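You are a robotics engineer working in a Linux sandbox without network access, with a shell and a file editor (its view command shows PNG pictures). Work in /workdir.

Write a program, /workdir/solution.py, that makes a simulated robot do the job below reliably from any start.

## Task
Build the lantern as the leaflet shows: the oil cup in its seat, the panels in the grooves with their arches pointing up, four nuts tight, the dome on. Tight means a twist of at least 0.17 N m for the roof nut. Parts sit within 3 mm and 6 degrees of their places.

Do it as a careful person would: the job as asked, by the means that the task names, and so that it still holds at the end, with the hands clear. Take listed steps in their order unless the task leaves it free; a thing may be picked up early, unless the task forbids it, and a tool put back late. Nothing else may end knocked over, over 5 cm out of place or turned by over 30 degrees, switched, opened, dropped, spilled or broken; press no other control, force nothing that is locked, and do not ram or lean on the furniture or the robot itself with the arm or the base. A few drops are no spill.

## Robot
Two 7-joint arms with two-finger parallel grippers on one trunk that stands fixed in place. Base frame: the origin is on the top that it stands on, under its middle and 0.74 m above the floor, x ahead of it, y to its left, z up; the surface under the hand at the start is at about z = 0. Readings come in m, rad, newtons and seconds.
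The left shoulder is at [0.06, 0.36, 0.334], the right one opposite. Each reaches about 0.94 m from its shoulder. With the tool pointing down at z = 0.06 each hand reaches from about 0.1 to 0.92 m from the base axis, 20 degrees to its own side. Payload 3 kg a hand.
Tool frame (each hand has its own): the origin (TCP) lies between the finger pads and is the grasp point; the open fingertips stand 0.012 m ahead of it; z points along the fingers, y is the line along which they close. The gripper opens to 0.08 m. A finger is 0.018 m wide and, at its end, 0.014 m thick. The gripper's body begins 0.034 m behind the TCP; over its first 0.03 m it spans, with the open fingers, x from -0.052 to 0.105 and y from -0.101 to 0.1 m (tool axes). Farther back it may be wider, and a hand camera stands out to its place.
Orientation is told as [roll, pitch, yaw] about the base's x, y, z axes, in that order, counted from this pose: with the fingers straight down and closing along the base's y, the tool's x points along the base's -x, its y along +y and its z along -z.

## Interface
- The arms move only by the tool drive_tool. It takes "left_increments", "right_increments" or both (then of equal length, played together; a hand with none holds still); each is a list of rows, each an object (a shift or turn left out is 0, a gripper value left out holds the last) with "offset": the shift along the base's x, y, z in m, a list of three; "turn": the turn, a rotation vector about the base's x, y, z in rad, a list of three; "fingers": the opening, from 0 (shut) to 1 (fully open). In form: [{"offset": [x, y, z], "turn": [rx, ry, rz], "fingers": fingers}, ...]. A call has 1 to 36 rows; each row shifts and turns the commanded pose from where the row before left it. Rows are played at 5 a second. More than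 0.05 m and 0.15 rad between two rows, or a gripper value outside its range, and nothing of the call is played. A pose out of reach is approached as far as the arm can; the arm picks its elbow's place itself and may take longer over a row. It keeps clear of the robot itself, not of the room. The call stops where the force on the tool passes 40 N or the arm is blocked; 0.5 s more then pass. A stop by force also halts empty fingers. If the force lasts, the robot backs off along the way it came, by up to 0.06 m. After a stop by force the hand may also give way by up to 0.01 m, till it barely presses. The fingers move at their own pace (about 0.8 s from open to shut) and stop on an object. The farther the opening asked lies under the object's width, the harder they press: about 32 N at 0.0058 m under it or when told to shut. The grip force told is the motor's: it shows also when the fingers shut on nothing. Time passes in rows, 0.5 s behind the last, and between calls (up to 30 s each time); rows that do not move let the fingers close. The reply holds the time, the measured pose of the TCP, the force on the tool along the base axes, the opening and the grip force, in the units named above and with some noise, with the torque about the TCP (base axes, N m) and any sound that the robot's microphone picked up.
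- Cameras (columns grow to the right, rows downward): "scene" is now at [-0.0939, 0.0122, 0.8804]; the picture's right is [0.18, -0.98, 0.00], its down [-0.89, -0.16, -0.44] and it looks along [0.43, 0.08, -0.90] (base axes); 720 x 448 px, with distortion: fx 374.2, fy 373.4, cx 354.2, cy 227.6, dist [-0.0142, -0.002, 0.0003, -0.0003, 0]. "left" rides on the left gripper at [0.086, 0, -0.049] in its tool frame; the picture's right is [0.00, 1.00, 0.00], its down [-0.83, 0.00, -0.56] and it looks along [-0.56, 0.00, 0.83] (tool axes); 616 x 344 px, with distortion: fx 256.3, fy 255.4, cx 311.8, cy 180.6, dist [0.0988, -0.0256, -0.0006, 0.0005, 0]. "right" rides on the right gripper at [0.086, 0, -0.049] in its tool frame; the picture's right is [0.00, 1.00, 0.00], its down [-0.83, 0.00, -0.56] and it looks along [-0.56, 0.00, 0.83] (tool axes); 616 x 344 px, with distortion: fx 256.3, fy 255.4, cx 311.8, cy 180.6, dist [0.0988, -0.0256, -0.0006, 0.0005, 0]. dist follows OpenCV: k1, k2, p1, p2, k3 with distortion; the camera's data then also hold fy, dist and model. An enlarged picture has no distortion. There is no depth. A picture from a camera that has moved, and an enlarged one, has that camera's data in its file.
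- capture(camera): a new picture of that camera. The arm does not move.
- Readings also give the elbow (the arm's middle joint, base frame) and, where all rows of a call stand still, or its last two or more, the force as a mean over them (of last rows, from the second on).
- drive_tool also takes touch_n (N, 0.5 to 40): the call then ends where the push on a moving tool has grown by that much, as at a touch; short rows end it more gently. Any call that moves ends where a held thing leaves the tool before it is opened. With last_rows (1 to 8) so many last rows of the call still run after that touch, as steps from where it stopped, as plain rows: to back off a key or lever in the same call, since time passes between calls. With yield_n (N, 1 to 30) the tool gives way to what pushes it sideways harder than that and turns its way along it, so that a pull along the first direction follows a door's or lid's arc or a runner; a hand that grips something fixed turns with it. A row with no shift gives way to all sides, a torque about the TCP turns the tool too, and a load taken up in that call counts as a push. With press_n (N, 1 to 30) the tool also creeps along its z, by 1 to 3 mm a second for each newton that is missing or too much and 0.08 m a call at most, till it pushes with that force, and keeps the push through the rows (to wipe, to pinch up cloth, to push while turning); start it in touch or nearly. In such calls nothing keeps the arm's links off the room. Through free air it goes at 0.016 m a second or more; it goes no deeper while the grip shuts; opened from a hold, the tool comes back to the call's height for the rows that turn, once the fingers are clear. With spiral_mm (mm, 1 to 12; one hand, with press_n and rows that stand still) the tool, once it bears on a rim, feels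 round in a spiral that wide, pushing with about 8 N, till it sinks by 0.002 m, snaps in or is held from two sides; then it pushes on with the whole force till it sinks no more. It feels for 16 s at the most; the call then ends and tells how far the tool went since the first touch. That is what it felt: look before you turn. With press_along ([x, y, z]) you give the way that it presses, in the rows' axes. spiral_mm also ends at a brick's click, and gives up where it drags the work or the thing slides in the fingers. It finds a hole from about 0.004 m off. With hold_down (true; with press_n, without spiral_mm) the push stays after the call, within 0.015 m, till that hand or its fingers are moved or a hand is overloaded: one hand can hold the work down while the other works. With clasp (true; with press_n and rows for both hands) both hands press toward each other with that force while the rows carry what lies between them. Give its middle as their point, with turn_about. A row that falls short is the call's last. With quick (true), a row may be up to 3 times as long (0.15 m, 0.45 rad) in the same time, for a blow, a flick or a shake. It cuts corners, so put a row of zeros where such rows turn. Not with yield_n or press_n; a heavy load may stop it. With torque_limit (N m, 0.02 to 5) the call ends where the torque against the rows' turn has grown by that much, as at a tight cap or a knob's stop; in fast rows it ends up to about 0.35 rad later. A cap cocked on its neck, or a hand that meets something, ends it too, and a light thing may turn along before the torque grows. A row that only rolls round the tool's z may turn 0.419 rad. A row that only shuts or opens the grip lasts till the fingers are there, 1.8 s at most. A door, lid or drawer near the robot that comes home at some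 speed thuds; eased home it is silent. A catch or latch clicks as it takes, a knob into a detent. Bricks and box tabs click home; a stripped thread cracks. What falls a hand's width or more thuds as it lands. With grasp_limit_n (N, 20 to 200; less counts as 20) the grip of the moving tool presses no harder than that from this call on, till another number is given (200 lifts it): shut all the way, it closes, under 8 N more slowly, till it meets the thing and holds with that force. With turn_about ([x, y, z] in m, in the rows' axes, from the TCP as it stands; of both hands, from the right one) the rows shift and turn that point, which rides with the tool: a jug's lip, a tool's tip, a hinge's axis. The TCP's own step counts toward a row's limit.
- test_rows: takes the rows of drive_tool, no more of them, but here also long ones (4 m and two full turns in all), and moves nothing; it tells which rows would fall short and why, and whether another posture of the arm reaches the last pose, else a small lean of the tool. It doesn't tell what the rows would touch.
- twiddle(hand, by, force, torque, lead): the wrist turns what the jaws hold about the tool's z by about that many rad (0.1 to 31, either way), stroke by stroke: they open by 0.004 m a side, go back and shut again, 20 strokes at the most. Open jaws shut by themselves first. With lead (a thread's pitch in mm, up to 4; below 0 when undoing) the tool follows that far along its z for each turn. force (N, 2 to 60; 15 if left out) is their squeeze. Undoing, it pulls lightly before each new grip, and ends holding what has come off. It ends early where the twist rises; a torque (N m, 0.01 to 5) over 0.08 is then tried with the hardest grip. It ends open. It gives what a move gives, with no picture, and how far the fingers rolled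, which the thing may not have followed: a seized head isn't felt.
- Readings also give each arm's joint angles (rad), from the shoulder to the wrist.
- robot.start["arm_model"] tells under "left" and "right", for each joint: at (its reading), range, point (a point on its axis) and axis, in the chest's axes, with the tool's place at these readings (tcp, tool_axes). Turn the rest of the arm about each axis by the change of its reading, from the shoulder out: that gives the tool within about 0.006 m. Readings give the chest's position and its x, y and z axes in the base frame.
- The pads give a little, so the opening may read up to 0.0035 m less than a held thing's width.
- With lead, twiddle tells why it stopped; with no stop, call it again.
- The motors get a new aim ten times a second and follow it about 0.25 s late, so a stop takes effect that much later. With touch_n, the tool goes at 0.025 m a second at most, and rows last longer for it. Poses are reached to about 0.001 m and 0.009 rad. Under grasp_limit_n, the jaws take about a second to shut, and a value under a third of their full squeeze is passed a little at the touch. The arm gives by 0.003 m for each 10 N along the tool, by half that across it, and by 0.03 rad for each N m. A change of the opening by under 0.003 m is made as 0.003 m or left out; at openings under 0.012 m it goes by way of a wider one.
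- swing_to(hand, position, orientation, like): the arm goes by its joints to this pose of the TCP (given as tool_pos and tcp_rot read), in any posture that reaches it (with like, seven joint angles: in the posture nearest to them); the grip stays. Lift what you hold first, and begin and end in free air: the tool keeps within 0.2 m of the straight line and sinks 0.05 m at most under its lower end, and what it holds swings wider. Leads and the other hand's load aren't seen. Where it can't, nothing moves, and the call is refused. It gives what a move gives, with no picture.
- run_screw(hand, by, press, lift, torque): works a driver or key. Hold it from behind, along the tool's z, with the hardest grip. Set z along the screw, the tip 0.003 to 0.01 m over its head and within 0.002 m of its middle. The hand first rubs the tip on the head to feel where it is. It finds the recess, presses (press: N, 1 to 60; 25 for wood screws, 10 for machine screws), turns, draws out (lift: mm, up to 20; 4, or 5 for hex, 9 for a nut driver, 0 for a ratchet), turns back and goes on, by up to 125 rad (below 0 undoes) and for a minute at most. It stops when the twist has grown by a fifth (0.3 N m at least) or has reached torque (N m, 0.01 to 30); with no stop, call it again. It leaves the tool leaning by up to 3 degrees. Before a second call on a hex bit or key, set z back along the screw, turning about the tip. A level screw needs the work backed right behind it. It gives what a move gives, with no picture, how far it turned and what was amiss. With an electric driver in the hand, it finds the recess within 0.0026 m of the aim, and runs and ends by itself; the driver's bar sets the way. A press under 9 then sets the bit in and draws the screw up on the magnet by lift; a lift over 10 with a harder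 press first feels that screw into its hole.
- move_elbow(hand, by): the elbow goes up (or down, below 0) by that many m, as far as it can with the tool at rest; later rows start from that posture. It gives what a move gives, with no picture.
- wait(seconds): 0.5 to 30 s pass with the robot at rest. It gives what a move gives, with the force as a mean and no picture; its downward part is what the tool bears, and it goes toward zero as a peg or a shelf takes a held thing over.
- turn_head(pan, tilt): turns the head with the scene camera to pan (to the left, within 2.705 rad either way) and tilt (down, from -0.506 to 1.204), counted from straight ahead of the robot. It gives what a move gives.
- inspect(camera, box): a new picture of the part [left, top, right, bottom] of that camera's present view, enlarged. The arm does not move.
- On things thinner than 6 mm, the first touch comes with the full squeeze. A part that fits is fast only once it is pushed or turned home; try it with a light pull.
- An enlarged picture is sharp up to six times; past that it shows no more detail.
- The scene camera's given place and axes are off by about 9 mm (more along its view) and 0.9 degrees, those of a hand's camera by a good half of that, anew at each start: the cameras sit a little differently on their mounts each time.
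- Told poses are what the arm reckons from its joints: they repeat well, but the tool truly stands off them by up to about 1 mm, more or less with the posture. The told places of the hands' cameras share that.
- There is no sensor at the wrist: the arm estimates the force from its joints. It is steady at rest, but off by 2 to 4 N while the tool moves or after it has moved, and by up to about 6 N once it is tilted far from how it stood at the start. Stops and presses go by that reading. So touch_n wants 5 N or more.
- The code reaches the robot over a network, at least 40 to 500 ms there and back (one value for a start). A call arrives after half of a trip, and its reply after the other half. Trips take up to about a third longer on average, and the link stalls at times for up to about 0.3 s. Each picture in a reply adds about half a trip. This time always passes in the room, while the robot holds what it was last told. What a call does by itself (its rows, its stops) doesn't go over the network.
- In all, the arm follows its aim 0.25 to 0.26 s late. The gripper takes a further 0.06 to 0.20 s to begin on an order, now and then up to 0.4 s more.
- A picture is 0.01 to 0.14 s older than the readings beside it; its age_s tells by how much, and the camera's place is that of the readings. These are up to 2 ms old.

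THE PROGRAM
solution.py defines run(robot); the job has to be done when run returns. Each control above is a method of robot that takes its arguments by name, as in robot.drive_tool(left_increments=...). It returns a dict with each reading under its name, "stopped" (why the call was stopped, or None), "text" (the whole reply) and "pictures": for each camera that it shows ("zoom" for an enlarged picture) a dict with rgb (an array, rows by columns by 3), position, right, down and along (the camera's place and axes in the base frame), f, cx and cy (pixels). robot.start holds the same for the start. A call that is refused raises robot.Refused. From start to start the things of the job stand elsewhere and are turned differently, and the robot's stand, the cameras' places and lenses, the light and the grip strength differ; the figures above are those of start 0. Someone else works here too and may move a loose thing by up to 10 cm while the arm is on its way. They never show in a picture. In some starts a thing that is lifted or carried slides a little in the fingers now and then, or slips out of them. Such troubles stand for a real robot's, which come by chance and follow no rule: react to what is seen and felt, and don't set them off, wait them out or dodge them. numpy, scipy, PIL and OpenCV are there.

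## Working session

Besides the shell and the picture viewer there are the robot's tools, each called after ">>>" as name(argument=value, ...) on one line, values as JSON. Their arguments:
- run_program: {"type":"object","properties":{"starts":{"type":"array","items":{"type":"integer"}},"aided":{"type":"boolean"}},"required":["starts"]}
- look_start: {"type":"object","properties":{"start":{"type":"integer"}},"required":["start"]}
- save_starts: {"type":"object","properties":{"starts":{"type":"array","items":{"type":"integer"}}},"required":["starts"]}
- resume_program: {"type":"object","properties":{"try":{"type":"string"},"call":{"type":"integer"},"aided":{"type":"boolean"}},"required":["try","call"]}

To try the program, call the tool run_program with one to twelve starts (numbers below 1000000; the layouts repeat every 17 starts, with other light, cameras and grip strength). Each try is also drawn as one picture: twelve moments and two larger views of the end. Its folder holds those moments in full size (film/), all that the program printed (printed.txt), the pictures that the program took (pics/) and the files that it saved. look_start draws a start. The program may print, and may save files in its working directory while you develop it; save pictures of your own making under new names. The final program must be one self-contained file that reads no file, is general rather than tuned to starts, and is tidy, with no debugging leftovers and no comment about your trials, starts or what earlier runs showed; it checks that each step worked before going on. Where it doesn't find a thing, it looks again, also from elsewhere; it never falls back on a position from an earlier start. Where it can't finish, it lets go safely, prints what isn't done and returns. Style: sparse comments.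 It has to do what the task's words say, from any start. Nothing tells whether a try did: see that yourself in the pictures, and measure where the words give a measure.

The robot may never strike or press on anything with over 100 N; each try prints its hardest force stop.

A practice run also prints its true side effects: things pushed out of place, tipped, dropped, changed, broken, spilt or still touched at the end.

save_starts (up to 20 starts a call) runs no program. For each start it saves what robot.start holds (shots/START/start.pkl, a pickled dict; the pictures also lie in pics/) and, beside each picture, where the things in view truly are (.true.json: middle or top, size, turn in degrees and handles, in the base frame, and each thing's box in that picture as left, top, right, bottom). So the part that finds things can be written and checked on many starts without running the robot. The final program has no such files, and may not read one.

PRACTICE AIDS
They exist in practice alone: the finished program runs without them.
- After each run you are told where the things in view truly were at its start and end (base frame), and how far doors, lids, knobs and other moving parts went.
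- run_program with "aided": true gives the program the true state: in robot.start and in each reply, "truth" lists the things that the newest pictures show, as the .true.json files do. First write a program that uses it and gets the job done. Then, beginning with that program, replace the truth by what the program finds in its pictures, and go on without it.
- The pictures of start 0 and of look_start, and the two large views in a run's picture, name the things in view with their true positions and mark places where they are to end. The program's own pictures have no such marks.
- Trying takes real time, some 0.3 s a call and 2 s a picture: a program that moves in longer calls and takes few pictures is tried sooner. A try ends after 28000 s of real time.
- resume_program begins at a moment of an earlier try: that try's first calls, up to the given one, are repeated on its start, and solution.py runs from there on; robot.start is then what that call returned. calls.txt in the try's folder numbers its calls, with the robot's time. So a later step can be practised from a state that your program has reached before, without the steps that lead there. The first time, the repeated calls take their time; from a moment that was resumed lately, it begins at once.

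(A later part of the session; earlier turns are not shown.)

```bash
cd /workdir; cat src/d_arm.py src/e_cell.py
```

```text
# ---------------------------------------------------------------- arms

REST = np.array([0, -0.75, 0, 2., 0, np.pi - 1.25, 0])
# The most that each joint turns in one swing.
PACES = np.array([1, 1, 1, 1.2, 1.2, 1.2, 3])


def hand_balls(opening):
    """Balls (x, y, z, radius) that fill the hand in the tool frame; the fingers come first."""
    half = opening / MM / 2
    balls = [(x, side * (half + out), z, r) for side in (-1, 1)
             for x, out, z, r in ((-2, 7, 4.5, 7.5), (2, 7, 4.5, 7.5), (0, 9, -8, 9), (0, 16, -24, 11))]
    balls += [(0, y, -53, 19) for y in range(-84, 85, 21)] + [(0, y, -76, 31) for y in range(-72, 73, 36)]
    balls += [(93, 0, -63, 14), (70, 0, -74, 20), (42, 0, -76, 22), (-37, 0, -61, 18)]
    return MM * np.array(balls)


def filling(thing):
    """Balls (x, y, z, radius) that fill a part in its own frame."""
    balls = []
    for x, y, _, low, high in thing.shape.bulk:
        half = np.array([x, y, (high - low) / 2])
        radius = np.clip(half.min(), 0.008, 0.015)
        spans = [np.linspace(-1, 1, 1 + int(np.ceil(h / 0.012))) * h for h in np.maximum(half - radius, 0)]
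        balls += [(*at + [0, 0, (low + high) / 2], radius) for at in np.stack(np.meshgrid(*spans), -1).reshape(-1, 3)]
    return np.array(balls)


def placed(poses, balls):
    return balls[:, :3] @ np.swapaxes(poses[..., :3, :3], -1, -2) + poses[..., None, :3, 3]


class Chain:
    """Kinematics of an arm, for many postures at once."""

    def __init__(self, model, chest):
        self.zero = np.array(model['at'])
        self.low, self.high = np.transpose(model['range'])
        self.points, self.axes = np.add(model['point'], chest), unit(np.array(model['axis']))
        self.tip = frame(np.add(model['tcp'], chest), model['tool_axes'])
        self.cross = np.cross(np.eye(3), self.axes[:, None])
        self.mirror = np.sign(self.axes[0, 2]) ** np.arange(1, 8)
        (_, shoulder, _, elbow, wrist, _, flange), a = self.points, self.axes * self.mirror[:, None]
        balls = [(0, shoulder + s * a[1], 0.062) for s in (-0.07, 0, 0.07)]
        balls += [(2, shoulder + s * a[2], 0.062) for s in (0.1, 0.18, 0.25)]
        balls += [(3, elbow + s * a[3], 0.06) for s in (-0.055, 0, 0.055)]
        balls += [(4, wrist - s * a[4] + t * a[5], r) for s, t, r in
                  ((0.3, 0, 0.062), (0.23, 0, 0.06), (0.15, 0.06, 0.045), (0.08, 0.075, 0.045), (0, 0.075, 0.055))]
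        balls += [(5, wrist, 0.056)] + [(5, flange - s * a[6], 0.052) for s in (0.135, 0.09, 0.04)]
        self.link = np.array([ball[0] for ball in balls])
        self.centres = np.array([[*ball[1], 1] for ball in balls])
        self.radii = np.array([ball[2] for ball in balls])

    def links(self, joints):
        angle = (joints - self.zero)[..., None, None]
        turn = np.eye(3) + np.sin(angle) * self.cross + (1 - np.cos(angle)) * (self.cross @ self.cross)
        links = np.tile(SAME, turn.shape[:-2] + (1, 1))
        links[..., :3, :3] = turn
        links[..., :3, 3] = self.points - (turn @ self.points[..., None])[..., 0]
        for k in range(1, 7):
            links[..., k, :, :] = links[..., k - 1, :, :] @ links[..., k, :, :]
        return links

    def tool(self, joints):
        return self.links(joints)[..., 6, :, :] @ self.tip

    def balls(self, joints):
        return (self.links(joints)[..., self.link, :3, :] @ self.centres[..., None])[..., 0]

    def jacobian(self, joints):
        links = self.links(joints)
        tool = links[:, 6] @ self.tip
        axes = (links[..., :3, :3] @ self.axes[..., None])[..., 0]
        points = (links[..., :3, :3] @ self.points[..., None])[..., 0] + links[..., :3, 3]
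        return tool, np.concatenate([np.cross(axes, tool[:, None, :3, 3] - points), 0.3 * axes], 2).swapaxes(1, 2)

    def solve(self, joints, goals, rounds=8):
        """The postures near the given ones that reach the goals, and whether they do."""
        for _ in range(rounds):
            tool, rates = self.jacobian(joints)
            way, turn = gap(tool, goals)
            error = np.c_[way, 0.3 * turn]
            across = rates.swapaxes(1, 2)
            step = (across @ np.linalg.solve(rates @ across + 2e-4 * np.eye(6), error[..., None]))[..., 0]
            step /= np.maximum(1, np.abs(step).max(1, keepdims=True) / 0.5)
            joints = np.clip(joints + step, self.low + 0.05, self.high - 0.05)
        return joints, norm(error, axis=1) < 5e-4

    def guesses(self, goals):
        """A rough posture for each goal, with the elbow swung at random."""
        joints = np.tile([0, 0.1, 0, 2.1, 0, 0.95, 0], (len(goals), 1))
        way = goals[:, :3, 3] - self.points[1]
        swing = RANDOM.normal(0, 0.8, len(goals))
        joints[:, 0], joints[:, 2] = np.arctan2(way[:, 1], way[:, 0]) + swing, -swing
        joints[:, [1, 4]] += RANDOM.normal(0, 0.4, (len(goals), 2))
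        joints *= self.mirror
        tools = self.tool(joints)
        joints[:, 6] = self.mirror[6] * np.sum(gap(tools, goals)[1] * tools[:, :3, 2], 1)
        middle = (self.low[6] + self.high[6]) / 2 + RANDOM.normal(0, 0.4, len(goals))
        joints[:, 6] = (joints[:, 6] - middle + np.pi) % (2 * np.pi) + middle - np.pi
        return np.clip(joints, self.low + 0.1, self.high - 0.1)


class Arm:
    """One arm with its hand and camera."""

    def __init__(self, name, cell):
        self.name, self.cell, self.load = name, cell, []
        self.chain = Chain(cell.readings['arm_model'][name], cell.readings['chest position'])
        self.mount, self.wood, self.barred = SAME, np.zeros(2), []
        self.pinch, self.width, self.patience = None, 0., 0
        self.lens = cell.readings['pictures'][name]
        self.eye = inv(self.pose) @ View(self.lens).pose

    def reading(self, key):
        return np.array(self.cell.readings[f'{self.name}_{key}'])

    @property
    def pose(self):
        pose = shift(*self.reading('tool_pos'))
        pose[:3, :3] = Rotation.from_euler('xyz', self.reading('tcp_rot')).as_matrix()
        return pose @ FINGERS_DOWN

    @property
    def joints(self):
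        return self.reading('joint angles')

    @property
    def opening(self):
        return float(self.reading('opening'))

    def look(self, points=None, margin=0.01):
        """A picture enlarged round the points, or of the whole view."""
        size = np.array(self.lens['rgb'].shape[1::-1])
        low, high = np.zeros(2), size
        if points is not None:
            local = apply(inv(self.pose @ self.eye @ self.mount), points)
            depth = np.maximum(local[:, 2:], 0.02)
            flat = np.vstack([local[:, :2] - margin, local[:, :2] + margin]) / np.vstack([depth, depth])
            pixels = flat * self.lens['f'] + [self.lens['cx'], self.lens['cy']]
            low, high = np.clip([pixels.min(0), pixels.max(0)], 0, size)
            half = size / 2 * np.clip(np.max((high - low) / size), 1 / 6, 1)
            middle = np.clip((low + high) / 2, half, size - half)
            low, high = middle - half, middle + half
        box = [int(round(edge)) for edge in (*low, *high)]
        view = View(self.cell.call('inspect', camera=self.name, box=box)['pictures']['zoom'], self.mount)
        view.wood = self.wood
        view.fingers = [Thing('finger', self.pose @ side @ shift(y=self.opening / 2)) for side in turns(2)]
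        return view

    def calibrate(self):
        """Finds how the camera sits on its mount from its view of the open fingers."""
        self.grip(0.08)
        edges = apply(self.pose, np.vstack([PAD_EDGES, PAD_EDGES * [1, -1, 1]]))
        for _ in range(3):
            view = self.look(edges.reshape(-1, 3), 0.016 if self.mount is SAME else 0.005)
            told = view.pose @ inv(self.mount)
            for spread in np.outer([1, 1 / 2, 1 / 3], [0.01, 0.01, 0.018, 0.03, 0.03, 0.03]):
                move, support = view.align(*view.dots(edges, 500), frame(self.pose[:3, 3], told[:3, :3].T), spread)
                view.pose = inv(move) @ view.pose
            if support > 0.85:
                self.mount = inv(told) @ view.pose
                return
        raise Trouble(f'the {self.name} camera does not show the fingers clearly')

    def drive(self, rows, **options):
        reply = self.cell.call('drive_tool', **{self.name + '_increments': rows}, **options)
        return reply['stopped']

    def grip(self, opening):
        self.drive([{'fingers': min(1., opening / 0.08)}])

    def go(self, goal, step=0.04, opening=None, touch=None):
        """Moves the tool straight to a pose. With touch, tells whether it met something first."""
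        way, turn = gap(self.pose, goal)
        count = int(np.clip(np.ceil(max(norm(way) / step, norm(turn) / 0.13)), 1, 36))
        rows = [{'offset': (way / count).tolist(), 'turn': (turn / count).tolist()} for _ in range(count)]
        if opening is not None:
            rows[0]['fingers'] = min(1., opening / 0.08)
        stopped = self.drive(rows, **({'touch_n': touch} if touch else {}))
        if stopped and touch and 'force' in stopped:
            return True
        way, turn = gap(self.pose, goal)
        if stopped or norm(way) > 0.005 or norm(turn) > 0.04:
            self.barred.append(goal)
            raise Trouble(stopped or f'the {self.name} hand fell short of its goal')
        return False

    def rise(self, height, **options):
        return self.go(shift(z=height) @ self.pose, **options)

    def swing(self, joints):
        """Goes to a posture by the joints; if that is refused, the tool is driven along the first part of the way."""
        pose = self.chain.tool(joints)
        angles = Rotation.from_matrix((pose @ FINGERS_DOWN)[:3, :3]).as_euler('xyz')
        for between in np.linspace(self.joints, joints, 4)[1:]:
            try:
                stopped = self.cell.call('swing_to', hand=self.name, position=pose[:3, 3].tolist(),
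                                         orientation=angles.tolist(), like=joints.tolist())['stopped']
            except Trouble:
                self.go(self.chain.tool(between))
                continue
            apart = norm(self.chain.balls(self.joints) - self.chain.balls(joints), axis=1).max()
            if stopped or apart > 0.06 or abs(self.joints[6] - joints[6]) > 1:
                raise Trouble(stopped or f'the {self.name} arm came to another posture than planned')
            return

    def room(self, joints, boxes, their_joints):
        """Clearances of the arm's balls from the room, from the other arm and from its own upper end."""
        chain, other, hand = self.chain, self.cell.other(self).chain, hand_balls(0.08)
        balls = np.concatenate([chain.balls(joints), placed(chain.tool(joints), hand)], -2)
        theirs = np.vstack([other.balls(their_joints), placed(other.tool(their_joints), hand)])
        radii, links, ends = np.r_[chain.radii, hand[:, 3]], slice(3, -len(hand)), slice(-len(hand) - 7, None)
        room = np.minimum(distance(balls[..., links, :], boxes), balls[..., links, 2]) - radii[links]
        apart = (cdist(balls.reshape(-1, 3), theirs) - radii).min(1).reshape(balls.shape[:-1]) - radii - 0.02
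        own = np.min([norm(balls[..., ends, :] - balls[..., [k], :], axis=-1) for k in range(6)], 0) - 0.062
        own = np.minimum(own, distance(balls[..., ends, :], self.cell.columns)) - radii[ends]
        return np.concatenate([room, apart, own], -1)

    def rate(self, paths, opening, spare=()):
        """Cost of each path of tool poses (inf if it can't be done), and the posture at its last pose."""
        if not len(paths):
            return np.zeros(0), np.zeros((0, 7))
        boxes, hand, chain = self.cell.boxes(spare), hand_balls(opening), self.chain
        spots = placed(paths, hand)
        room = np.minimum(distance(spots, boxes), spots[..., 2]) - hand[:, 3]
        room = np.minimum(room, distance(spots, self.cell.columns) - hand[:, 3] - 0.008)
        room[..., :8] += 0.004 * (spots[..., :8, 2] < 0.03) * (room[..., :8] > 0.002)
        room = room.min((1, 2))
        costs, postures = np.full(len(paths), np.inf), np.zeros((len(paths), 7))
        free = np.flatnonzero(room > 0.002)
        if not len(free):
            return costs, postures
        tries = int(np.clip(500 // len(free), 8, 60))
        index = np.repeat(free, tries)
        joints = chain.solve(chain.guesses(paths[index, 0]), paths[index, 0], 14)[0]
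        worst = np.zeros(len(index))
        for k in range(paths.shape[1]):
            joints, reached = chain.solve(joints, paths[index, k], 6)
            limit = np.minimum(joints - chain.low, chain.high - joints).min(1)
            clear = self.room(joints, boxes, REST).min(1)
            supple = np.linalg.svd(chain.jacobian(joints)[1], compute_uv=False)[:, -1]
            cost = (3 * np.maximum(0.35 - limit, 0) + 15 * np.maximum(0.06 - clear, 0)
                    + 20 * np.maximum(0.09 - supple, 0) + 0.05 * np.sum(joints[:, [2, 4]] ** 2, 1))
            fair = reached & (limit > 0.09) & (clear > 0.01) & (np.abs(joints[:, [2, 4]]).max(1) < 1.7)
            worst = np.maximum(worst, np.where(fair, cost, np.inf))
        worst += 0.03 * np.abs(joints - self.joints)[:, :6].max(1)
        best = np.arange(len(free)) * tries + worst.reshape(-1, tries).argmin(1)
        costs[free], postures[free] = worst[best] + 40 * np.maximum(0.015 - room[free], 0), joints[best]
        for pose in self.barred:
            apart = np.abs(paths - pose)
            costs += 3 * np.any((apart[..., 3].max(-1) < 0.04) & (apart[..., :3].max((-1, -2)) < 0.25), 1)
        return costs, postures

    def route(self, start, goal):
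        """The shortest chain of postures between which hand, load and arm stay clear and the tool nearly upright."""
        chain, boxes, ends = self.chain, self.cell.boxes(), np.array([start, goal])
        balls = np.vstack([hand_balls(self.opening)] + [np.c_[placed(thing.place, filling(thing)), filling(thing)[:, 3]]
                                                        for thing in self.load])

        def room(joints):
            spots = placed(chain.tool(joints), balls)
            return np.c_[np.minimum(distance(spots, boxes + self.cell.columns), spots[..., 2]) - balls[:, 3],
                         self.room(joints, boxes, self.cell.other(self).joints)]

        def clear(joints):
            return np.all(room(joints) > least, 1) & (tilt_of(chain.tool(joints)) < steepest)

        least, steepest = np.minimum(room(ends).min(0) - 0.004, 0.022), tilt_of(chain.tool(ends)).max() + 0.6
        over = np.vstack([chain.solve(ends, shift(z=up) @ chain.tool(ends))[0] for up in (0.05, 0.13)])
        others = over[2] + RANDOM.uniform(0, 1, (200, 1)) * (over[3] - over[2])
        others += RANDOM.uniform(0, 1, (200, 1)) ** 2 * (REST - others) * [1, 1, 1, 1, 1, 1, 0]
        others += RANDOM.uniform(0, 0.4, (200, 1)) * RANDOM.normal(size=(200, 7))
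        others = np.vstack([over, np.clip(others, chain.low + 0.15, chain.high - 0.15)])
        stops = np.vstack([ends, others[clear(others)]])
        lengths, checked = 0.4 + cdist(stops / PACES, stops / PACES), set()
        for _ in range(400):
            before = dijkstra(lengths, indices=1, return_predecessors=True)[1]
            path = [0]
            while path[-1] != 1 and before[0] >= 0:
                path.append(before[path[-1]])
            for a, b in set(zip(path, path[1:])) - checked:
                if clear(np.linspace(stops[a], stops[b], 2 + int(np.abs(stops[b] - stops[a]).max() / 0.04))).all():
                    checked.add((a, b))
                else:
                    lengths[a, b] = lengths[b, a] = np.inf
            if before[0] >= 0 and checked >= set(zip(path, path[1:])):
                return stops[path]
        raise Trouble(f'no clear way for the {self.name} arm')

    def travel(self, goal):
        """Swings to a posture by a clear route."""
        if np.abs(goal - self.joints).max() > 0.02:
            stops = self.route(self.joints, goal)
            for a, b in zip(stops, stops[1:]):
                for joints in np.linspace(a, b, int(np.ceil(np.max(np.abs(b - a) / PACES))) + 1)[1:]:
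                    self.swing(joints)

    def park(self, roll=None):
        self.travel(np.r_[REST[:6], np.clip(self.joints[6], -2.5, 1) if roll is None else roll])


# ---------------------------------------------------------------- the room

ROLLS = -np.pi / 2, 0, -np.pi, np.pi / 2, -2.4, -0.8


class Cell:
    """The robot, the room round it and the parts on the table."""

    def __init__(self, robot):
        self.robot, self.readings = robot, dict(robot.start)
        self.arms = [Arm(name, self) for name in ('left', 'right')]
        self.columns = [(shift(*arm.chain.points[1, :2]), (radius, radius, radius, 0, top))
                        for arm in self.arms for radius, top in ((0.096, 0.22), (0.101, 0.152))]
        self.fixtures, self.leaflet = [], []
        self.grid = np.stack(np.meshgrid(np.arange(0, 1.1, 0.005), np.arange(-1.2, 1.2, 0.005), 0), -1)[:, :, 0]
        self.bare = np.zeros(self.grid.shape[:2], bool)
        self.things, self.missing = [], []

    def call(self, name, **arguments):
        try:
            reply = getattr(self.robot, name)(**arguments)
        except self.robot.Refused as refusal:
            raise Trouble(f'{name} was refused: {refusal}')
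        self.readings.update(reply)
        return reply

    def other(self, arm):
        return self.arms[arm is self.arms[0]]

    def standing(self):
        """All parts whose place is known and that are not in a hand."""
        return [member for thing in self.things if thing.holder is None and thing not in self.missing
                for member in thing.family()]

    def known(self):
        return self.standing() + [thing for arm in self.arms for thing in arm.load]

    def boxes(self, spare=()):
        return self.fixtures + [box for thing in self.standing() if thing not in spare for box in thing.boxes()]

    def survey(self, things):
        """Raises both arms, calibrates their cameras, maps the room and finds the things."""
        self.things, self.missing = list(things), list(things)
        lift = [{'offset': [-0.01, 0, 0.04]}] * 3
        self.call('drive_tool', left_increments=lift, right_increments=lift)
        for arm in self.arms:
            arm.swing(REST)
        for arm in self.arms:
            arm.calibrate()
        for roll in (0, -np.pi / 2):
            for arm in self.arms:
                arm.park(roll)
                view = arm.look()
                pixels = view.project(self.grid)
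                seen = view.shows(pixels) & (norm(self.grid - view.pose[:3, 3], axis=2) < 1.25)
                columns, rows = pixels[seen].round().astype(int).T
                if not roll:
                    x, y, _ = self.grid[seen].T
                    arm.wood = view.wood = np.median(view.tints()[rows, columns][(x < 0.45) & (abs(y) < 0.45)], 0)
                self.bare[seen] |= grow(grow(np.logical_or(*view.masks()), -2), 2)[rows, columns]
                self.scan(arm, view)
        self.map_room()
        if self.missing:
            self.find()

    def map_room(self):
        """Puts walls at the table's far and left edges, and the leaflet where the table is covered."""
        _, labels, stats, _ = cv2.connectedComponentsWithStats(grow(self.bare, -4).astype(np.uint8))
        table = grow(labels == 1 + np.argmax(stats[1:, 4]), 4)
        xs, ys = self.grid[0, :, 0], self.grid[:, 0, 1]
        self.far, (self.right, self.left) = xs[table.sum(0) > 40].max(), ys[table.sum(1) > 40][[0, -1]]
        self.fixtures = [(shift(self.far + 0.995), (1, 3, 0, -1, 3)), (shift(y=self.left + 1), (3, 1, 0, -1, 3)),
                         (shift(-0.01), (0.06, 0.05, 0.05, 0, 0.9)), (SAME, (0.07, 0.07, 0.07, 0, 0.03))]
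        x, y = self.grid[..., 0], self.grid[..., 1]
        covered = ~table & (x > 0.3) & (x < self.far - 0.02) & (y > self.right + 0.02) & (y < self.left - 0.03)
        count, labels, stats, _ = cv2.connectedComponentsWithStats(grow(covered, -5).astype(np.uint8))
        if count > 1:
            covered &= grow(labels == 1 + np.argmax(stats[1:, 4]), 10)
            rows = np.flatnonzero(covered.sum(1) > 3)
            front = np.c_[xs[covered[rows].argmax(1)], ys[rows]]
            near = front[front[:, 1] > front[-1, 1] - 0.3].astype(np.float32)
            dx, dy, x0, y0 = cv2.fitLine(near, cv2.DIST_L1, 0, 1e-3, 1e-3).ravel()
            corner = shift(x0 + (front[-1, 1] - y0) * dx / dy, front[-1, 1]) @ spin(z=-np.arctan(dx / dy))
            self.leaflet = [Thing('leaflet', corner)]
            self.fixtures += [(corner @ shift(0.097, -0.22), (0.102 - 0.024 * k, 0.228, 0, 0, 0.068 * (k + 1)))
                              for k in range(4)]

    def scan(self, arm, view):
        """Looks closely at each blob of the view that no known part explains."""
        for bounds, middle, area in list(view.blobs(self.known())):
            spot = view.ground(middle, 0.015)
            if not self.missing or not view.shows(bounds, 1).all() or spot[0] < 0 or norm(spot - view.pose[:3, 3]) > 1.1:
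                continue
            corners = np.stack(np.meshgrid(*bounds.T), -1).reshape(-1, 2)
            close = arm.look(view.ground(corners, 0.015), 0.025)
            aim = close.project(spot)
            for _ in range(3):
                blobs = [blob for blob in close.blobs(self.known()) if close.shows(blob[0], 1).all()]
                found = blobs and self.missing and close.identify(
                    min(blobs, key=lambda blob: norm(blob[1] - aim))[1], self.missing, self.known())
                if not found:
                    break
                thing, pose = found
                thing.move(pose)
                self.missing.remove(thing)

    def overviews(self, rolls):
        for roll in rolls:
            for arm in self.arms:
                self.other(arm).park()
                arm.park(roll)
                yield arm, arm.look()

    def find(self):
        """Looks from above, all round, for the things that are missing."""
        for arm, view in self.overviews(ROLLS):
            self.scan(arm, view)
            if not self.missing:
                return

    def clues(self, thing):
        """Places to look for a part at: unexplained blobs, where it was last, where it may be hidden."""
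        last = cloud([thing]).mean(0)
        for rolls in (ROLLS[:2], ROLLS[2:]):
            spots = [view.ground(middle, 0.01) for _, view in self.overviews(rolls)
                     for _, middle, _ in view.blobs(self.known() + self.leaflet)]
            spots = [spot for spot in spots if 0 < spot[0] < self.far and self.right < spot[1] < self.left]
            yield from sorted(spots, key=lambda spot: norm(spot - last))[:3]
            yield last
        yield from (other.pose[:3, 3] for other in self.things if other.load or other.kind in RACKED)

    def look_round(self, spot):
        """Up to three views of a place from different sides."""
        top = height(np.r_[spot[:2], 0] + np.insert(0.04 * circle(8), 2, 0, 1), self.boxes()).max().clip(0, 0.15)
        spot = np.r_[spot[:2], 0.02 + top / 2]
        poses = np.array([shift(*spot) @ yaw @ spin(y=tilt) @ FINGERS_DOWN @ shift(0.56 * far - 0.086, 0, 0.049 - 0.83 * far)
                          for far, tilt in ((0.3, 0), (0.37, 0), (0.33, -0.4)) for yaw in turns(12)])
        sides, tours = unit(poses[:, :2, 0]), []
        for arm in self.arms:
            costs, postures = arm.rate(poses[:, None], 0.08)
            costs, tour = np.minimum(2 * costs + 0.3 * (np.arange(36) // 12), 20), []
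            for _ in range(3):
                tour.append((costs.min(), postures[costs.argmin()]))
                costs = costs + 4 * np.maximum(sides @ sides[costs.argmin()], 0) ** 2
            tours.append((sum(cost for cost, _ in tour), arm, [posture for cost, posture in tour if cost < 20]))
        _, arm, postures = min(tours, key=lambda tour: tour[0])
        self.other(arm).park()
        views = []
        for posture in sorted(postures, key=lambda posture: posture[6]):
            try:
                arm.travel(posture)
                views.append(arm.look(spot + np.outer([-1, 1], [0, 0, top / 2]), 0.09))
            except Trouble:
                arm.barred.append(arm.chain.tool(posture))
        return views
```

```bash
cd /workdir; cat src/f_job.py
```

```text
# ---------------------------------------------------------------- handling

STEEPEST = 58 * DEG
MIDDLE = np.array([0.38, 0])
FROM_ABOVE = 0, -12, 12, -24, 24, -36, 36, 46, 55
FROM_BESIDE = [sign * lean for lean in (44, 62, 78, 93, 108, 124, 138) for sign in (1, -1)]
EDGEWAYS = [spin(z=90 * DEG), spin(z=-90 * DEG)]
Plan = namedtuple('Plan', 'cost seat arm pinch grasp posture', defaults=[np.inf, 0] + [None] * 4)


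class Pinch:
    """A way to take a part, in mm and degrees.

    The pads close at a height over its foot, with the tool leaning from its axis and drawn back; the hand
    lifts it by hover, and has to let go when it is still short of its seat.
    """

    def __init__(self, height, width, opening, hover, leans, spins=turns(24), back=0, short=0, thin=False):
        self.width, self.opening, self.hover, self.back, self.short = MM * np.array([width, opening, hover, back, short])
        self.clearance, self.bite = (0.3 * MM, -0.5 * MM) if thin else (2.5 * MM, 4 * MM)
        self.poses = np.array([yaw @ shift(z=height * MM) @ spin(y=lean * DEG) @ FINGERS_DOWN @ shift(z=-self.back)
                               for lean in leans for yaw in spins])
        self.tips = MM * np.array([(x, side * y, 12) for x in (-9, 9) for side in (-1, 1)
                                   for y in (width / 2, opening / 2 + 12)])

    def grasps(self, pose, boxes):
        """Tool poses in the part's frame, raised till the fingertips clear what is under them, and their costs."""
        tools = pose @ self.poses
        tips = placed(tools, self.tips)
        lift = np.maximum(height(tips, boxes) + self.clearance - tips[..., 2], 0).max(1)
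        depth = np.abs(tools[:, 2, :3]) @ [0.009, 0, 0.012 - self.back]
        tools[:, 2, 3] += lift
        fair = (tilt_of(tools) < STEEPEST) & (lift < depth - self.bite)
        return inv(pose) @ tools[fair], (1.2 * tilt_of(tools) + 5 * np.abs(tools[:, 2, 1]))[fair]

    def descents(self, goals, sweep=0.):
        """Key poses of the way down to each goal, from the goal up."""
        twists = [goals @ spin(z=angle) for angle in (-sweep, sweep) if sweep]
        return np.stack(twists + [shift(z=self.hover * part) @ goals for part in (0, 0.25, 0.6, 1)], 1)


# The pinches that a part can be mounted with, and further ones to move it with.
MOUNTING = {'cup': [Pinch(25, 39.5, 60, 80, FROM_ABOVE), Pinch(19, 38, 56, 80, FROM_BESIDE)],
            'post': [Pinch(91, 14, 28, 135, FROM_ABOVE, turns(4)), Pinch(91, 14, 28, 90, (44, -44, 54, -54), turns(4))],
            'panel': [Pinch(83, 2, 20, 135, (0, -12, 12), turns(2)),
                      Pinch(83, 2, 20, 110, (-24, 24, -36, 36, 48), turns(2), short=25),
                      Pinch(72, 74, 80, 90, (44, -44, 54, -54), EDGEWAYS, short=51, thin=True)],
            'roof': [Pinch(19.5, 54, 74, 80, (0, -12, 12, -24, 24, 36))],
            'nut': [Pinch(16.5, 25, 40, 70, [0])],
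            'dome': [Pinch(66, 15, 36, 70, FROM_ABOVE), Pinch(23, 57, 76, 80, FROM_BESIDE)]}
MOVING = {**MOUNTING,
          'post': [Pinch(at, 14, 26, 70, FROM_BESIDE[2:-2], turns(4)) for at in (57, 25, 91)],
          'panel': [Pinch(at, 74, 80, 70, (48, -48, 62, -62, 118, -118, 132, -132), EDGEWAYS, thin=True)
                    for at in (45, 18, 74)],
          'nut': [Pinch(16.5, 25, 40, 70, FROM_ABOVE), Pinch(14.5, 25, 38, 70, FROM_BESIDE, back=6)]}
ANYHOW = Pinch(0, 0, 48, 60, FROM_ABOVE)
SHUT = Pinch(0, 0, 0, 70, (0, -20, 20, -40, 40), turns(12), back=12)
RING = Pinch(25.5, 31, 44, 70, (0, -12, 12), [SAME, spin(z=np.pi)])


class Handler:
    """Takes parts, carries them and puts them on the table."""

    def __init__(self, robot):
        self.cell, self.base = Cell(robot), Thing('base')
        self.reserved = []
        self.unsure, self.parted = set(), set()

    def hand_of(self, thing):
        return thing.holder if thing.holder in self.cell.arms else None

    def loose(self):
        return [thing for thing in self.cell.standing() if thing.holder is None and thing.kind in MOVING]

    def placings(self, arm, thing, pinch, grasps, seats, sweep=0.):
        """Cost and hovering posture for each grasp at each seat."""
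        goals = np.array([shift(z=pinch.short * seat[2, 2]) @ seat @ grasp for grasp in grasps for seat, _ in seats])
        _, first, index = np.unique(goals.reshape(-1, 16).round(4) + 0., axis=0, return_index=True, return_inverse=True)
        goals, index = goals[first], index.ravel()
        outward = goals[:, :2, 3] - self.base.pose[:2, 3]
        facing = np.sum(unit(goals[:, :2, 0]) * unit(outward), 1)
        fair = np.abs(facing) > 0.97 if sweep else tilt_of(goals) < STEEPEST
        costs, postures = np.full(len(goals), np.inf), np.zeros((len(goals), 7))
        costs[fair], postures[fair] = arm.rate(pinch.descents(goals[fair], sweep), pinch.opening, [thing])
        costs += 1.2 * tilt_of(goals) + 0.2 * (abs(norm(outward, axis=1) - 0.05) < 0.03) * (1 - facing)
        return (costs[index].reshape(len(grasps), -1) + [cost for _, cost in seats],
                postures[index].reshape(len(grasps), -1, 7))

    def blind(self, arm, thing, tools):
        """Whether something stands between the camera and a thing when the hand is just over these poses."""
        eyes = (shift(z=0.03) @ tools @ arm.eye)[:, :3, 3]
        sight = np.linspace(eyes, cloud([thing]).mean(0), 30)[:-5]
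        return distance(sight, self.cell.boxes((thing.holder or thing).family())).min(0) < 0.003

    def choose(self, thing, pinches, seats, sweep=0., limit=np.inf):
        """The cheapest plan to take a thing to one of the seats."""
        best, boxes = Plan(limit), self.cell.boxes([thing])
        for rank, pinch in enumerate(pinches):
            origin = shift(*cloud([thing]).mean(0)) if pinch is ANYHOW else thing.pose
            grasps, extra = pinch.grasps(origin, boxes)
            grasps, extra = inv(thing.pose) @ origin @ grasps, extra + 0.5 * rank
            fair = tilt_of(np.array([seat for seat, _ in seats])[:, None] @ grasps).min(0) < STEEPEST
            for arm in self.cell.arms:
                chosen = np.flatnonzero(fair & (extra < best.cost))
                costs, postures = arm.rate(pinch.descents(thing.pose @ grasps[chosen]), pinch.opening, [thing])
                costs += extra[chosen] + 0.2 * (np.abs(arm.joints - REST)[:6].max() < 0.1)
                costs += 1.5 * self.blind(arm, thing, thing.pose @ grasps[chosen])
                cheap = [k for k in np.argsort(costs) if costs[k] < best.cost][:max(5, 300 // len(seats))]
                if cheap:
                    costs = costs[cheap, None] + self.placings(arm, thing, pinch, grasps[chosen[cheap]], seats, sweep)[0]
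                    if costs.min() < best.cost:
                        k, seat = np.unravel_index(costs.argmin(), costs.shape)
                        best = Plan(costs.min(), seat, arm, pinch, grasps[chosen[cheap[k]]], postures[cheap[k]])
        return best

    def free_spots(self, thing, count):
        """Roomy places in the middle part of the table, each with a cost."""
        cell = self.cell
        spots = np.stack(np.meshgrid(np.arange(0.22, cell.far - 0.12, 0.02), np.arange(-0.44, 0.45, 0.02), 0), -1)
        spots = spots.reshape(-1, 3)
        boxes = cell.boxes(thing.family()) + self.reserved
        boxes.append((self.base.pose, LANTERN))
        points = apply(LYING[thing.kind] if thing.kind in MARKS else SAME, thing.shape.points)
        room = distance(spots, boxes) - max(norm(points[:, :2], axis=1).max(), 0.018)
        tall = distance(spots + [0, 0, 0.09], [box for box in boxes if box[1][4] > 0.06])
        feet = distance(spots, cell.columns)
        costs = (20 * np.maximum(0.06 - room, 0) + 8 * np.maximum(0.17 - tall, 0) + 8 * np.maximum(0.25 - feet, 0)
                 + norm(spots[:, :2] - MIDDLE, axis=1) + 0.5 * norm(spots[:, :2] - thing.pose[:2, 3], axis=1))
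        costs[(room < 0.008) | (spots[:, 1] < cell.right + 0.1)] = np.inf
        chosen = []
        while len(chosen) < count and np.isfinite(costs.min()):
            chosen.append((shift(*spots[costs.argmin()]), costs.min()))
            costs[norm(spots - chosen[-1][0][:3, 3], axis=1) < 0.07] = np.inf
        if not chosen:
            raise Trouble('there is no free place on the table')
        return chosen

    def table_seats(self, thing, attitude, count=4):
        return [(spot @ yaw @ attitude, cost) for spot, cost in self.free_spots(thing, count) for yaw in turns(12)]

    def mislay(self, thing):
        thing.attach(None, thing.pose)
        self.cell.things += [thing] * (thing not in self.cell.things)
        self.cell.missing.append(thing)
        self.unsure.add(thing)

    def lose(self, thing, why):
        self.mislay(thing)
        raise Trouble(why)

    def locate(self, arm, view, thing, spread):
        """Measures a thing on the table, as far as the view shows it; if it has gone, it counts as missing."""
        points, before = cloud(thing.family()), thing.pose
        others = [other for other in self.cell.standing() if other not in thing.family()]
        if np.mean(view.shows(view.project(points)) & ~view.hidden(points, others)) < 0.2:
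            return
        spins, rise = not (upright(thing) and thing.kind in ROUND), 0.002 * (not upright(thing))
        support = view.fit(thing, shift(*cloud([thing]).mean(0)), [spread, spread, rise, 0, 0, spins * spread * 12],
                           self.cell.known())
        thing.move(shift(z=before[2, 3] - thing.pose[2, 3]) @ thing.pose)
        shown = view.outline(thing.family()) & ~view.outline(view.fingers + arm.load)
        if support < 0.25 or not shown.any() or view.masks()[1][shown].mean() > (0.45 if thing.kind == 'panel' else 0.3):
            thing.move(before)
            self.lose(thing, f'the {thing.kind} is not where it was')

    def refine(self, view, thing):
        """Measures a part within the play that its holder leaves it."""
        play = {'post': [0.001, 0.001, 0, 0.015, 0.015, 0.1], 'panel': [0.002, 0.001, 0, 0.1, 0.005, 0.02],
                'roof': [0.002, 0.002, 0, 0, 0, 0.02]}.get(thing.kind, [0.002, 0.002, 0, 0, 0, 0])
        return view.fit(thing, thing.pose, play, self.cell.known())

    def holds(self, arm):
        return abs(arm.opening - arm.width) < min(0.003, 0.6 * arm.width)

    def check_hold(self, arm, thing):
        if not self.holds(arm):
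            raise Trouble(f'the {thing.kind} has slipped in the fingers')

    def measure_held(self, arm, view, thing, drops=(0, 0.003, 0.011)):
        """Measures how a part lies between the pads; a slide is believed only if it fits clearly better."""
        self.check_hold(arm, thing)
        before, known, tried = thing.pose, self.cell.known(), []
        play = [0.0002, 0.0006, 0, 0.008, 0.015, 0.01] if thing.kind in MARKS else [0.001, 0.0006, 0, 0.003, 0.003, 0]
        level = frame(arm.pose[:3, 3], [np.cross(arm.pose[:3, 1], [0, 0, 1]), arm.pose[:3, 1], [0, 0, 1]])
        for drop in drops:
            thing.move(shift(z=-drop) @ before)
            if thing.kind in ROUND:
                support = view.fit(thing, level, [0.0003, 0.0006, 0.004, 0, 0, 0], known)
            else:
                if drop:
                    view.fit(thing, SAME, [0, 0, 0.004, 0, 0, 0], known)
                support = view.fit(thing, arm.pose, play, known)
            tried.append((support - 0.03 * bool(drop) - 8 * drop, thing.pose))
        support, pose = max(tried, key=lambda entry: entry[0])
        thing.move(pose if support > 0.25 else before)
        if support <= 0.25:
            raise Trouble(f'the {thing.kind} cannot be made out in the fingers')

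    def over(self, thing, goal):
        """The pose from which the open fingers come straight down round a thing."""
        way = unit([0, 0, 1] - goal[2, 1] * goal[:3, 1])
        return shift(*way * np.clip(cloud([thing])[:, 2].max() - goal[2, 3] + 0.022, 0.015, 0.06)) @ goal

    def approach(self, thing, plan):
        """Brings the open hand over a thing and measures it from close by."""
        arm, root, planned = plan.arm, thing.holder or thing, thing.pose
        self.cell.other(arm).park()
        arm.travel(plan.posture)
        self.locate(arm, arm.look(cloud(root.family()), 0.02), root, 0.014)
        if norm(gap(planned, thing.pose)[0]) > 0.01:
            raise Trouble(f'the {thing.kind} stands off the place that was planned for')
        arm.go(self.over(thing, thing.pose @ plan.grasp), opening=plan.pinch.opening)
        view = arm.look(cloud([thing]))
        if root is thing:
            self.locate(arm, view, thing, 0.004)
            if thing.kind in MARKS and not upright(thing) and turn_right_way([view], thing, self.cell.known()):
                thing.move(lying(thing, LYING[thing.kind]))
                raise Trouble(f'the {thing.kind} lies the other way round than was planned for')
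        elif self.refine(view, thing) < 0.35:
            self.lose(thing, f'the {thing.kind} is not in its place in the {root.kind}')
        elif thing.kind == 'post':
            self.unsure.discard(thing)
            if find_grooves(view, thing):
                raise Trouble('the post has its grooves on other sides than was planned for')

    def reach(self, thing, plan):
        arm, goal = plan.arm, thing.pose @ plan.grasp
        arm.go(shift(*0.7 * gap(goal, self.over(thing, goal))[0]) @ goal)
        deeper = 0.003 * (plan.pinch.bite < 0)
        if arm.go(shift(z=-deeper) @ goal, step=0.004, touch=7) and gap(goal, arm.pose)[0][2] > 0.002:
            arm.barred.append(goal)
            raise Trouble(f'the hand met something on its way down to the {thing.kind}')

    def take(self, thing, plan):
        arm, pinch = plan.arm, plan.pinch
        self.reach(thing, plan)
        arm.grip(0)
        if arm.opening < 0.001 or pinch.width and abs(arm.opening - pinch.width) > 0.003:
            arm.grip(pinch.opening)
            arm.barred.append(arm.pose)
            raise Trouble(f'the fingers did not close well on the {thing.kind}')
        askew = gap(inv(plan.grasp), inv(arm.pose) @ thing.pose)[0]
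        thing.attach(arm, shift(askew[0], 0, askew[2]) @ inv(plan.grasp))
        arm.pinch, arm.width, arm.patience = pinch, arm.opening, 3
        arm.drive([{'offset': [0, 0, 0.002]}] * 2)
        arm.rise(0.016, step=0.005)
        arm.rise(pinch.hover - 0.02, step=0.03)
        self.check_hold(arm, thing)

    def carry(self, arm, thing, seats, sweep=0.):
        """Brings the held thing over the best of the seats and tells which that is."""
        costs, postures = self.placings(arm, thing, arm.pinch, [inv(thing.place)], seats, sweep)
        if not np.isfinite(costs.min()):
            raise Trouble(f'the {thing.kind} cannot be brought to its place as it is held')
        arm.travel(postures[0, costs.argmin()])
        return int(costs.argmin())

    def release(self, arm, thing, holder, place):
        arm.grip(arm.pinch.opening)
        thing.attach(holder, place)
        arm.rise(0.03, step=0.01)
        arm.rise(0.04)

    def set_down(self, arm, thing, seats, rest=None):
        """Puts the held thing on the table. Without a rest pose that it comes to, it has to be looked for."""
        seat = seats[self.carry(arm, thing, seats)][0]
        arm.go(shift(z=0.03) @ seat @ inv(thing.place))
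        if rest is not None:
            self.measure_held(arm, arm.look(cloud([thing]), 0.015), thing)
        arm.go(shift(z=-0.004) @ seat @ inv(thing.place), step=0.002, touch=5)
        self.cell.things += [thing] * (thing not in self.cell.things)
        if rest is None:
            self.mislay(thing)
            self.release(arm, thing, None, thing.pose)
        else:
            self.release(arm, thing, None, levelled(thing.pose, rest))
            self.locate(arm, arm.look(cloud([thing]), 0.02), thing, 0.008)

    def put_away(self, arm, thing):
        """Puts a held thing on the table as it is, or with the hand straightened."""
        straight = spin(*unit(np.cross(arm.pose[:3, 2], [0, 0, -1])) * tilt_of(arm.pose))
        options = [(thing.pose, 0, 0), (straight @ thing.pose, 0.003, 1.5), (straight @ thing.pose, 0.015, 3)]
        seats = [(seat, cost + extra) for pose, up, extra in options
                 for seat, cost in self.table_seats(thing, shift(z=up) @ grounded(thing.kind, pose), 14)]
        self.set_down(arm, thing, seats)

    def shift_to(self, thing, pinches, seats, rest, limit):
        """Moves a thing to one of these places on the table; False if no arm can at less than this cost."""
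        plan = self.choose(thing, pinches, seats, limit=limit)
        if plan.arm:
            self.approach(thing, plan)
            self.take(thing, plan)
            self.set_down(plan.arm, thing, seats, rest)
        return bool(plan.arm)

    def stand_up(self, thing, limit):
        """Sets a round part upright in a roomy place; a lying one with the hand tilted first one way, then the other."""
        leans = (0,) if upright(thing) or thing.kind != 'nut' else (8, 16)
        seats = [(seat, cost + lean / 15) for lean in leans
                 for seat, cost in self.table_seats(thing, shift(z=8.6 * MM * np.sin(lean * DEG)) @ spin(y=lean * DEG))]
        return self.shift_to(thing, MOVING[thing.kind], seats, SAME, limit)

    def lay_down(self, thing, limit):
        """Lays a part in a roomy place, turned so that a tilted hand can take it there."""
        rest, pinch = LYING[thing.kind], (MOVING if thing.kind in ROUND else MOUNTING)[thing.kind][-1]
        grasps = pinch.grasps(rest, [])[0]
        grasps = grasps[(tilt_of(grasps) < STEEPEST) & (np.abs((rest @ grasps)[:, 2, 1]) < 0.01)]
        seats = self.table_seats(thing, rest)
        later = np.min([self.placings(arm, thing, pinch, grasps, seats)[0] for arm in self.cell.arms], (0, 1))
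        seats = [(seat, cost) for (seat, _), cost in zip(seats, later) if np.isfinite(cost)]
        return bool(seats) and self.shift_to(thing, MOVING[thing.kind], seats, rest, limit)

    def fetch(self, thing, limit):
        """Takes a part any way round and puts it in a roomy place."""
        return self.shift_to(thing, [ANYHOW], self.table_seats(thing, grounded(thing.kind, thing.pose)), None, limit)

    def make_room(self, thing):
        """Moves a loose part to a better place or attitude; False if no hand gets at it."""
        return not thing.holder and any(
            thing.kind not in MARKS and self.stand_up(thing, limit)
            or thing.kind in LYING and not upright(thing) and self.lay_down(thing, limit)
            or thing.kind == 'nut' and self.fetch(thing, limit) for limit in (5.3, np.inf))

    def open_ways(self, thing):
        """Short shifts over the table that nothing bars to a thing, those to the most room first."""
        balls, ways = placed(thing.pose, filling(thing)), np.insert(0.06 * circle(16), 2, 0, 1)
        tracks = balls + np.linspace(0, ways, 7, axis=1)[:, :, None]
        room = distance(tracks, self.cell.boxes([thing]) + self.cell.columns).min(2)
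        ends = tracks[:, -1].mean(1)
        costs = norm(ends[:, :2] - MIDDLE, axis=1) - 3 * np.minimum(room[:, -1], 0.08)
        fair = (room.min(1) > min(room[0, 0] - 0.003, 0.02)) & (ends[:, 1] > self.cell.right + 0.06)
        return [ways[k] for k in np.argsort(costs) if fair[k]]

    def rake(self, thing):
        """Pushes a loose part toward open ground with the shut fingers, or draws it with their tips on top of it."""
        balls = filling(thing)
        spots, low = placed(thing.pose, balls), cloud([thing])[:, 2].min()
        top = max(spots, key=lambda spot: spot[2] - 2 * norm((spot - spots.mean(0))[:2])) + [0, 0, balls[0, 3]]
        for way, behind in product(self.open_ways(thing), (True, False)[int(top[2] - low < 0.012):]):
            back = behind * (0.025 - ((cloud([thing]) - top) @ unit(way)).min())
            tools = shift(*top - back * unit(way) - [0, 0, behind * (top[2] - low - 0.008)]) @ SHUT.poses
            way = way + back * unit(way) / 2
            paths = np.stack([shift(*way * part + [0, 0, up * (top[2] - low + 0.04)]) @ tools
                              for part, up in ((1, 1), (1, 0), (0.5, 0), (0, 0), (0, 1))], 1)
            for arm in self.cell.arms:
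                costs, postures = arm.rate(paths, 0, [thing])
                costs += 2 * tilt_of(tools)
                if np.isfinite(costs.min()):
                    self.cell.other(arm).park()
                    arm.travel(postures[costs.argmin()])
                    arm.go(shift(z=0.02) @ tools[costs.argmin()], opening=0)
                    self.mislay(thing)
                    arm.go(shift(z=-0.003 if behind else -0.015) @ tools[costs.argmin()], step=0.002, touch=6)
                    arm.go(shift(*way) @ arm.pose, step=0.004, touch=15)
                    return True
        return False

    def clear_round(self, thing):
        """Moves a loose neighbour away from a thing; False if there is none left that a hand gets at."""
        for other in sorted(self.loose(), key=lambda other: norm(gap(thing.pose, other.pose)[0])):
            near = distance(cloud([thing]), other.boxes()).min() < 0.03 + 1.5 * cloud([other])[:, 2].max()
            if near and other is not thing and (thing, other) not in self.parted and self.make_room(other):
                self.parted.add((thing, other))
                return True
        return False
```

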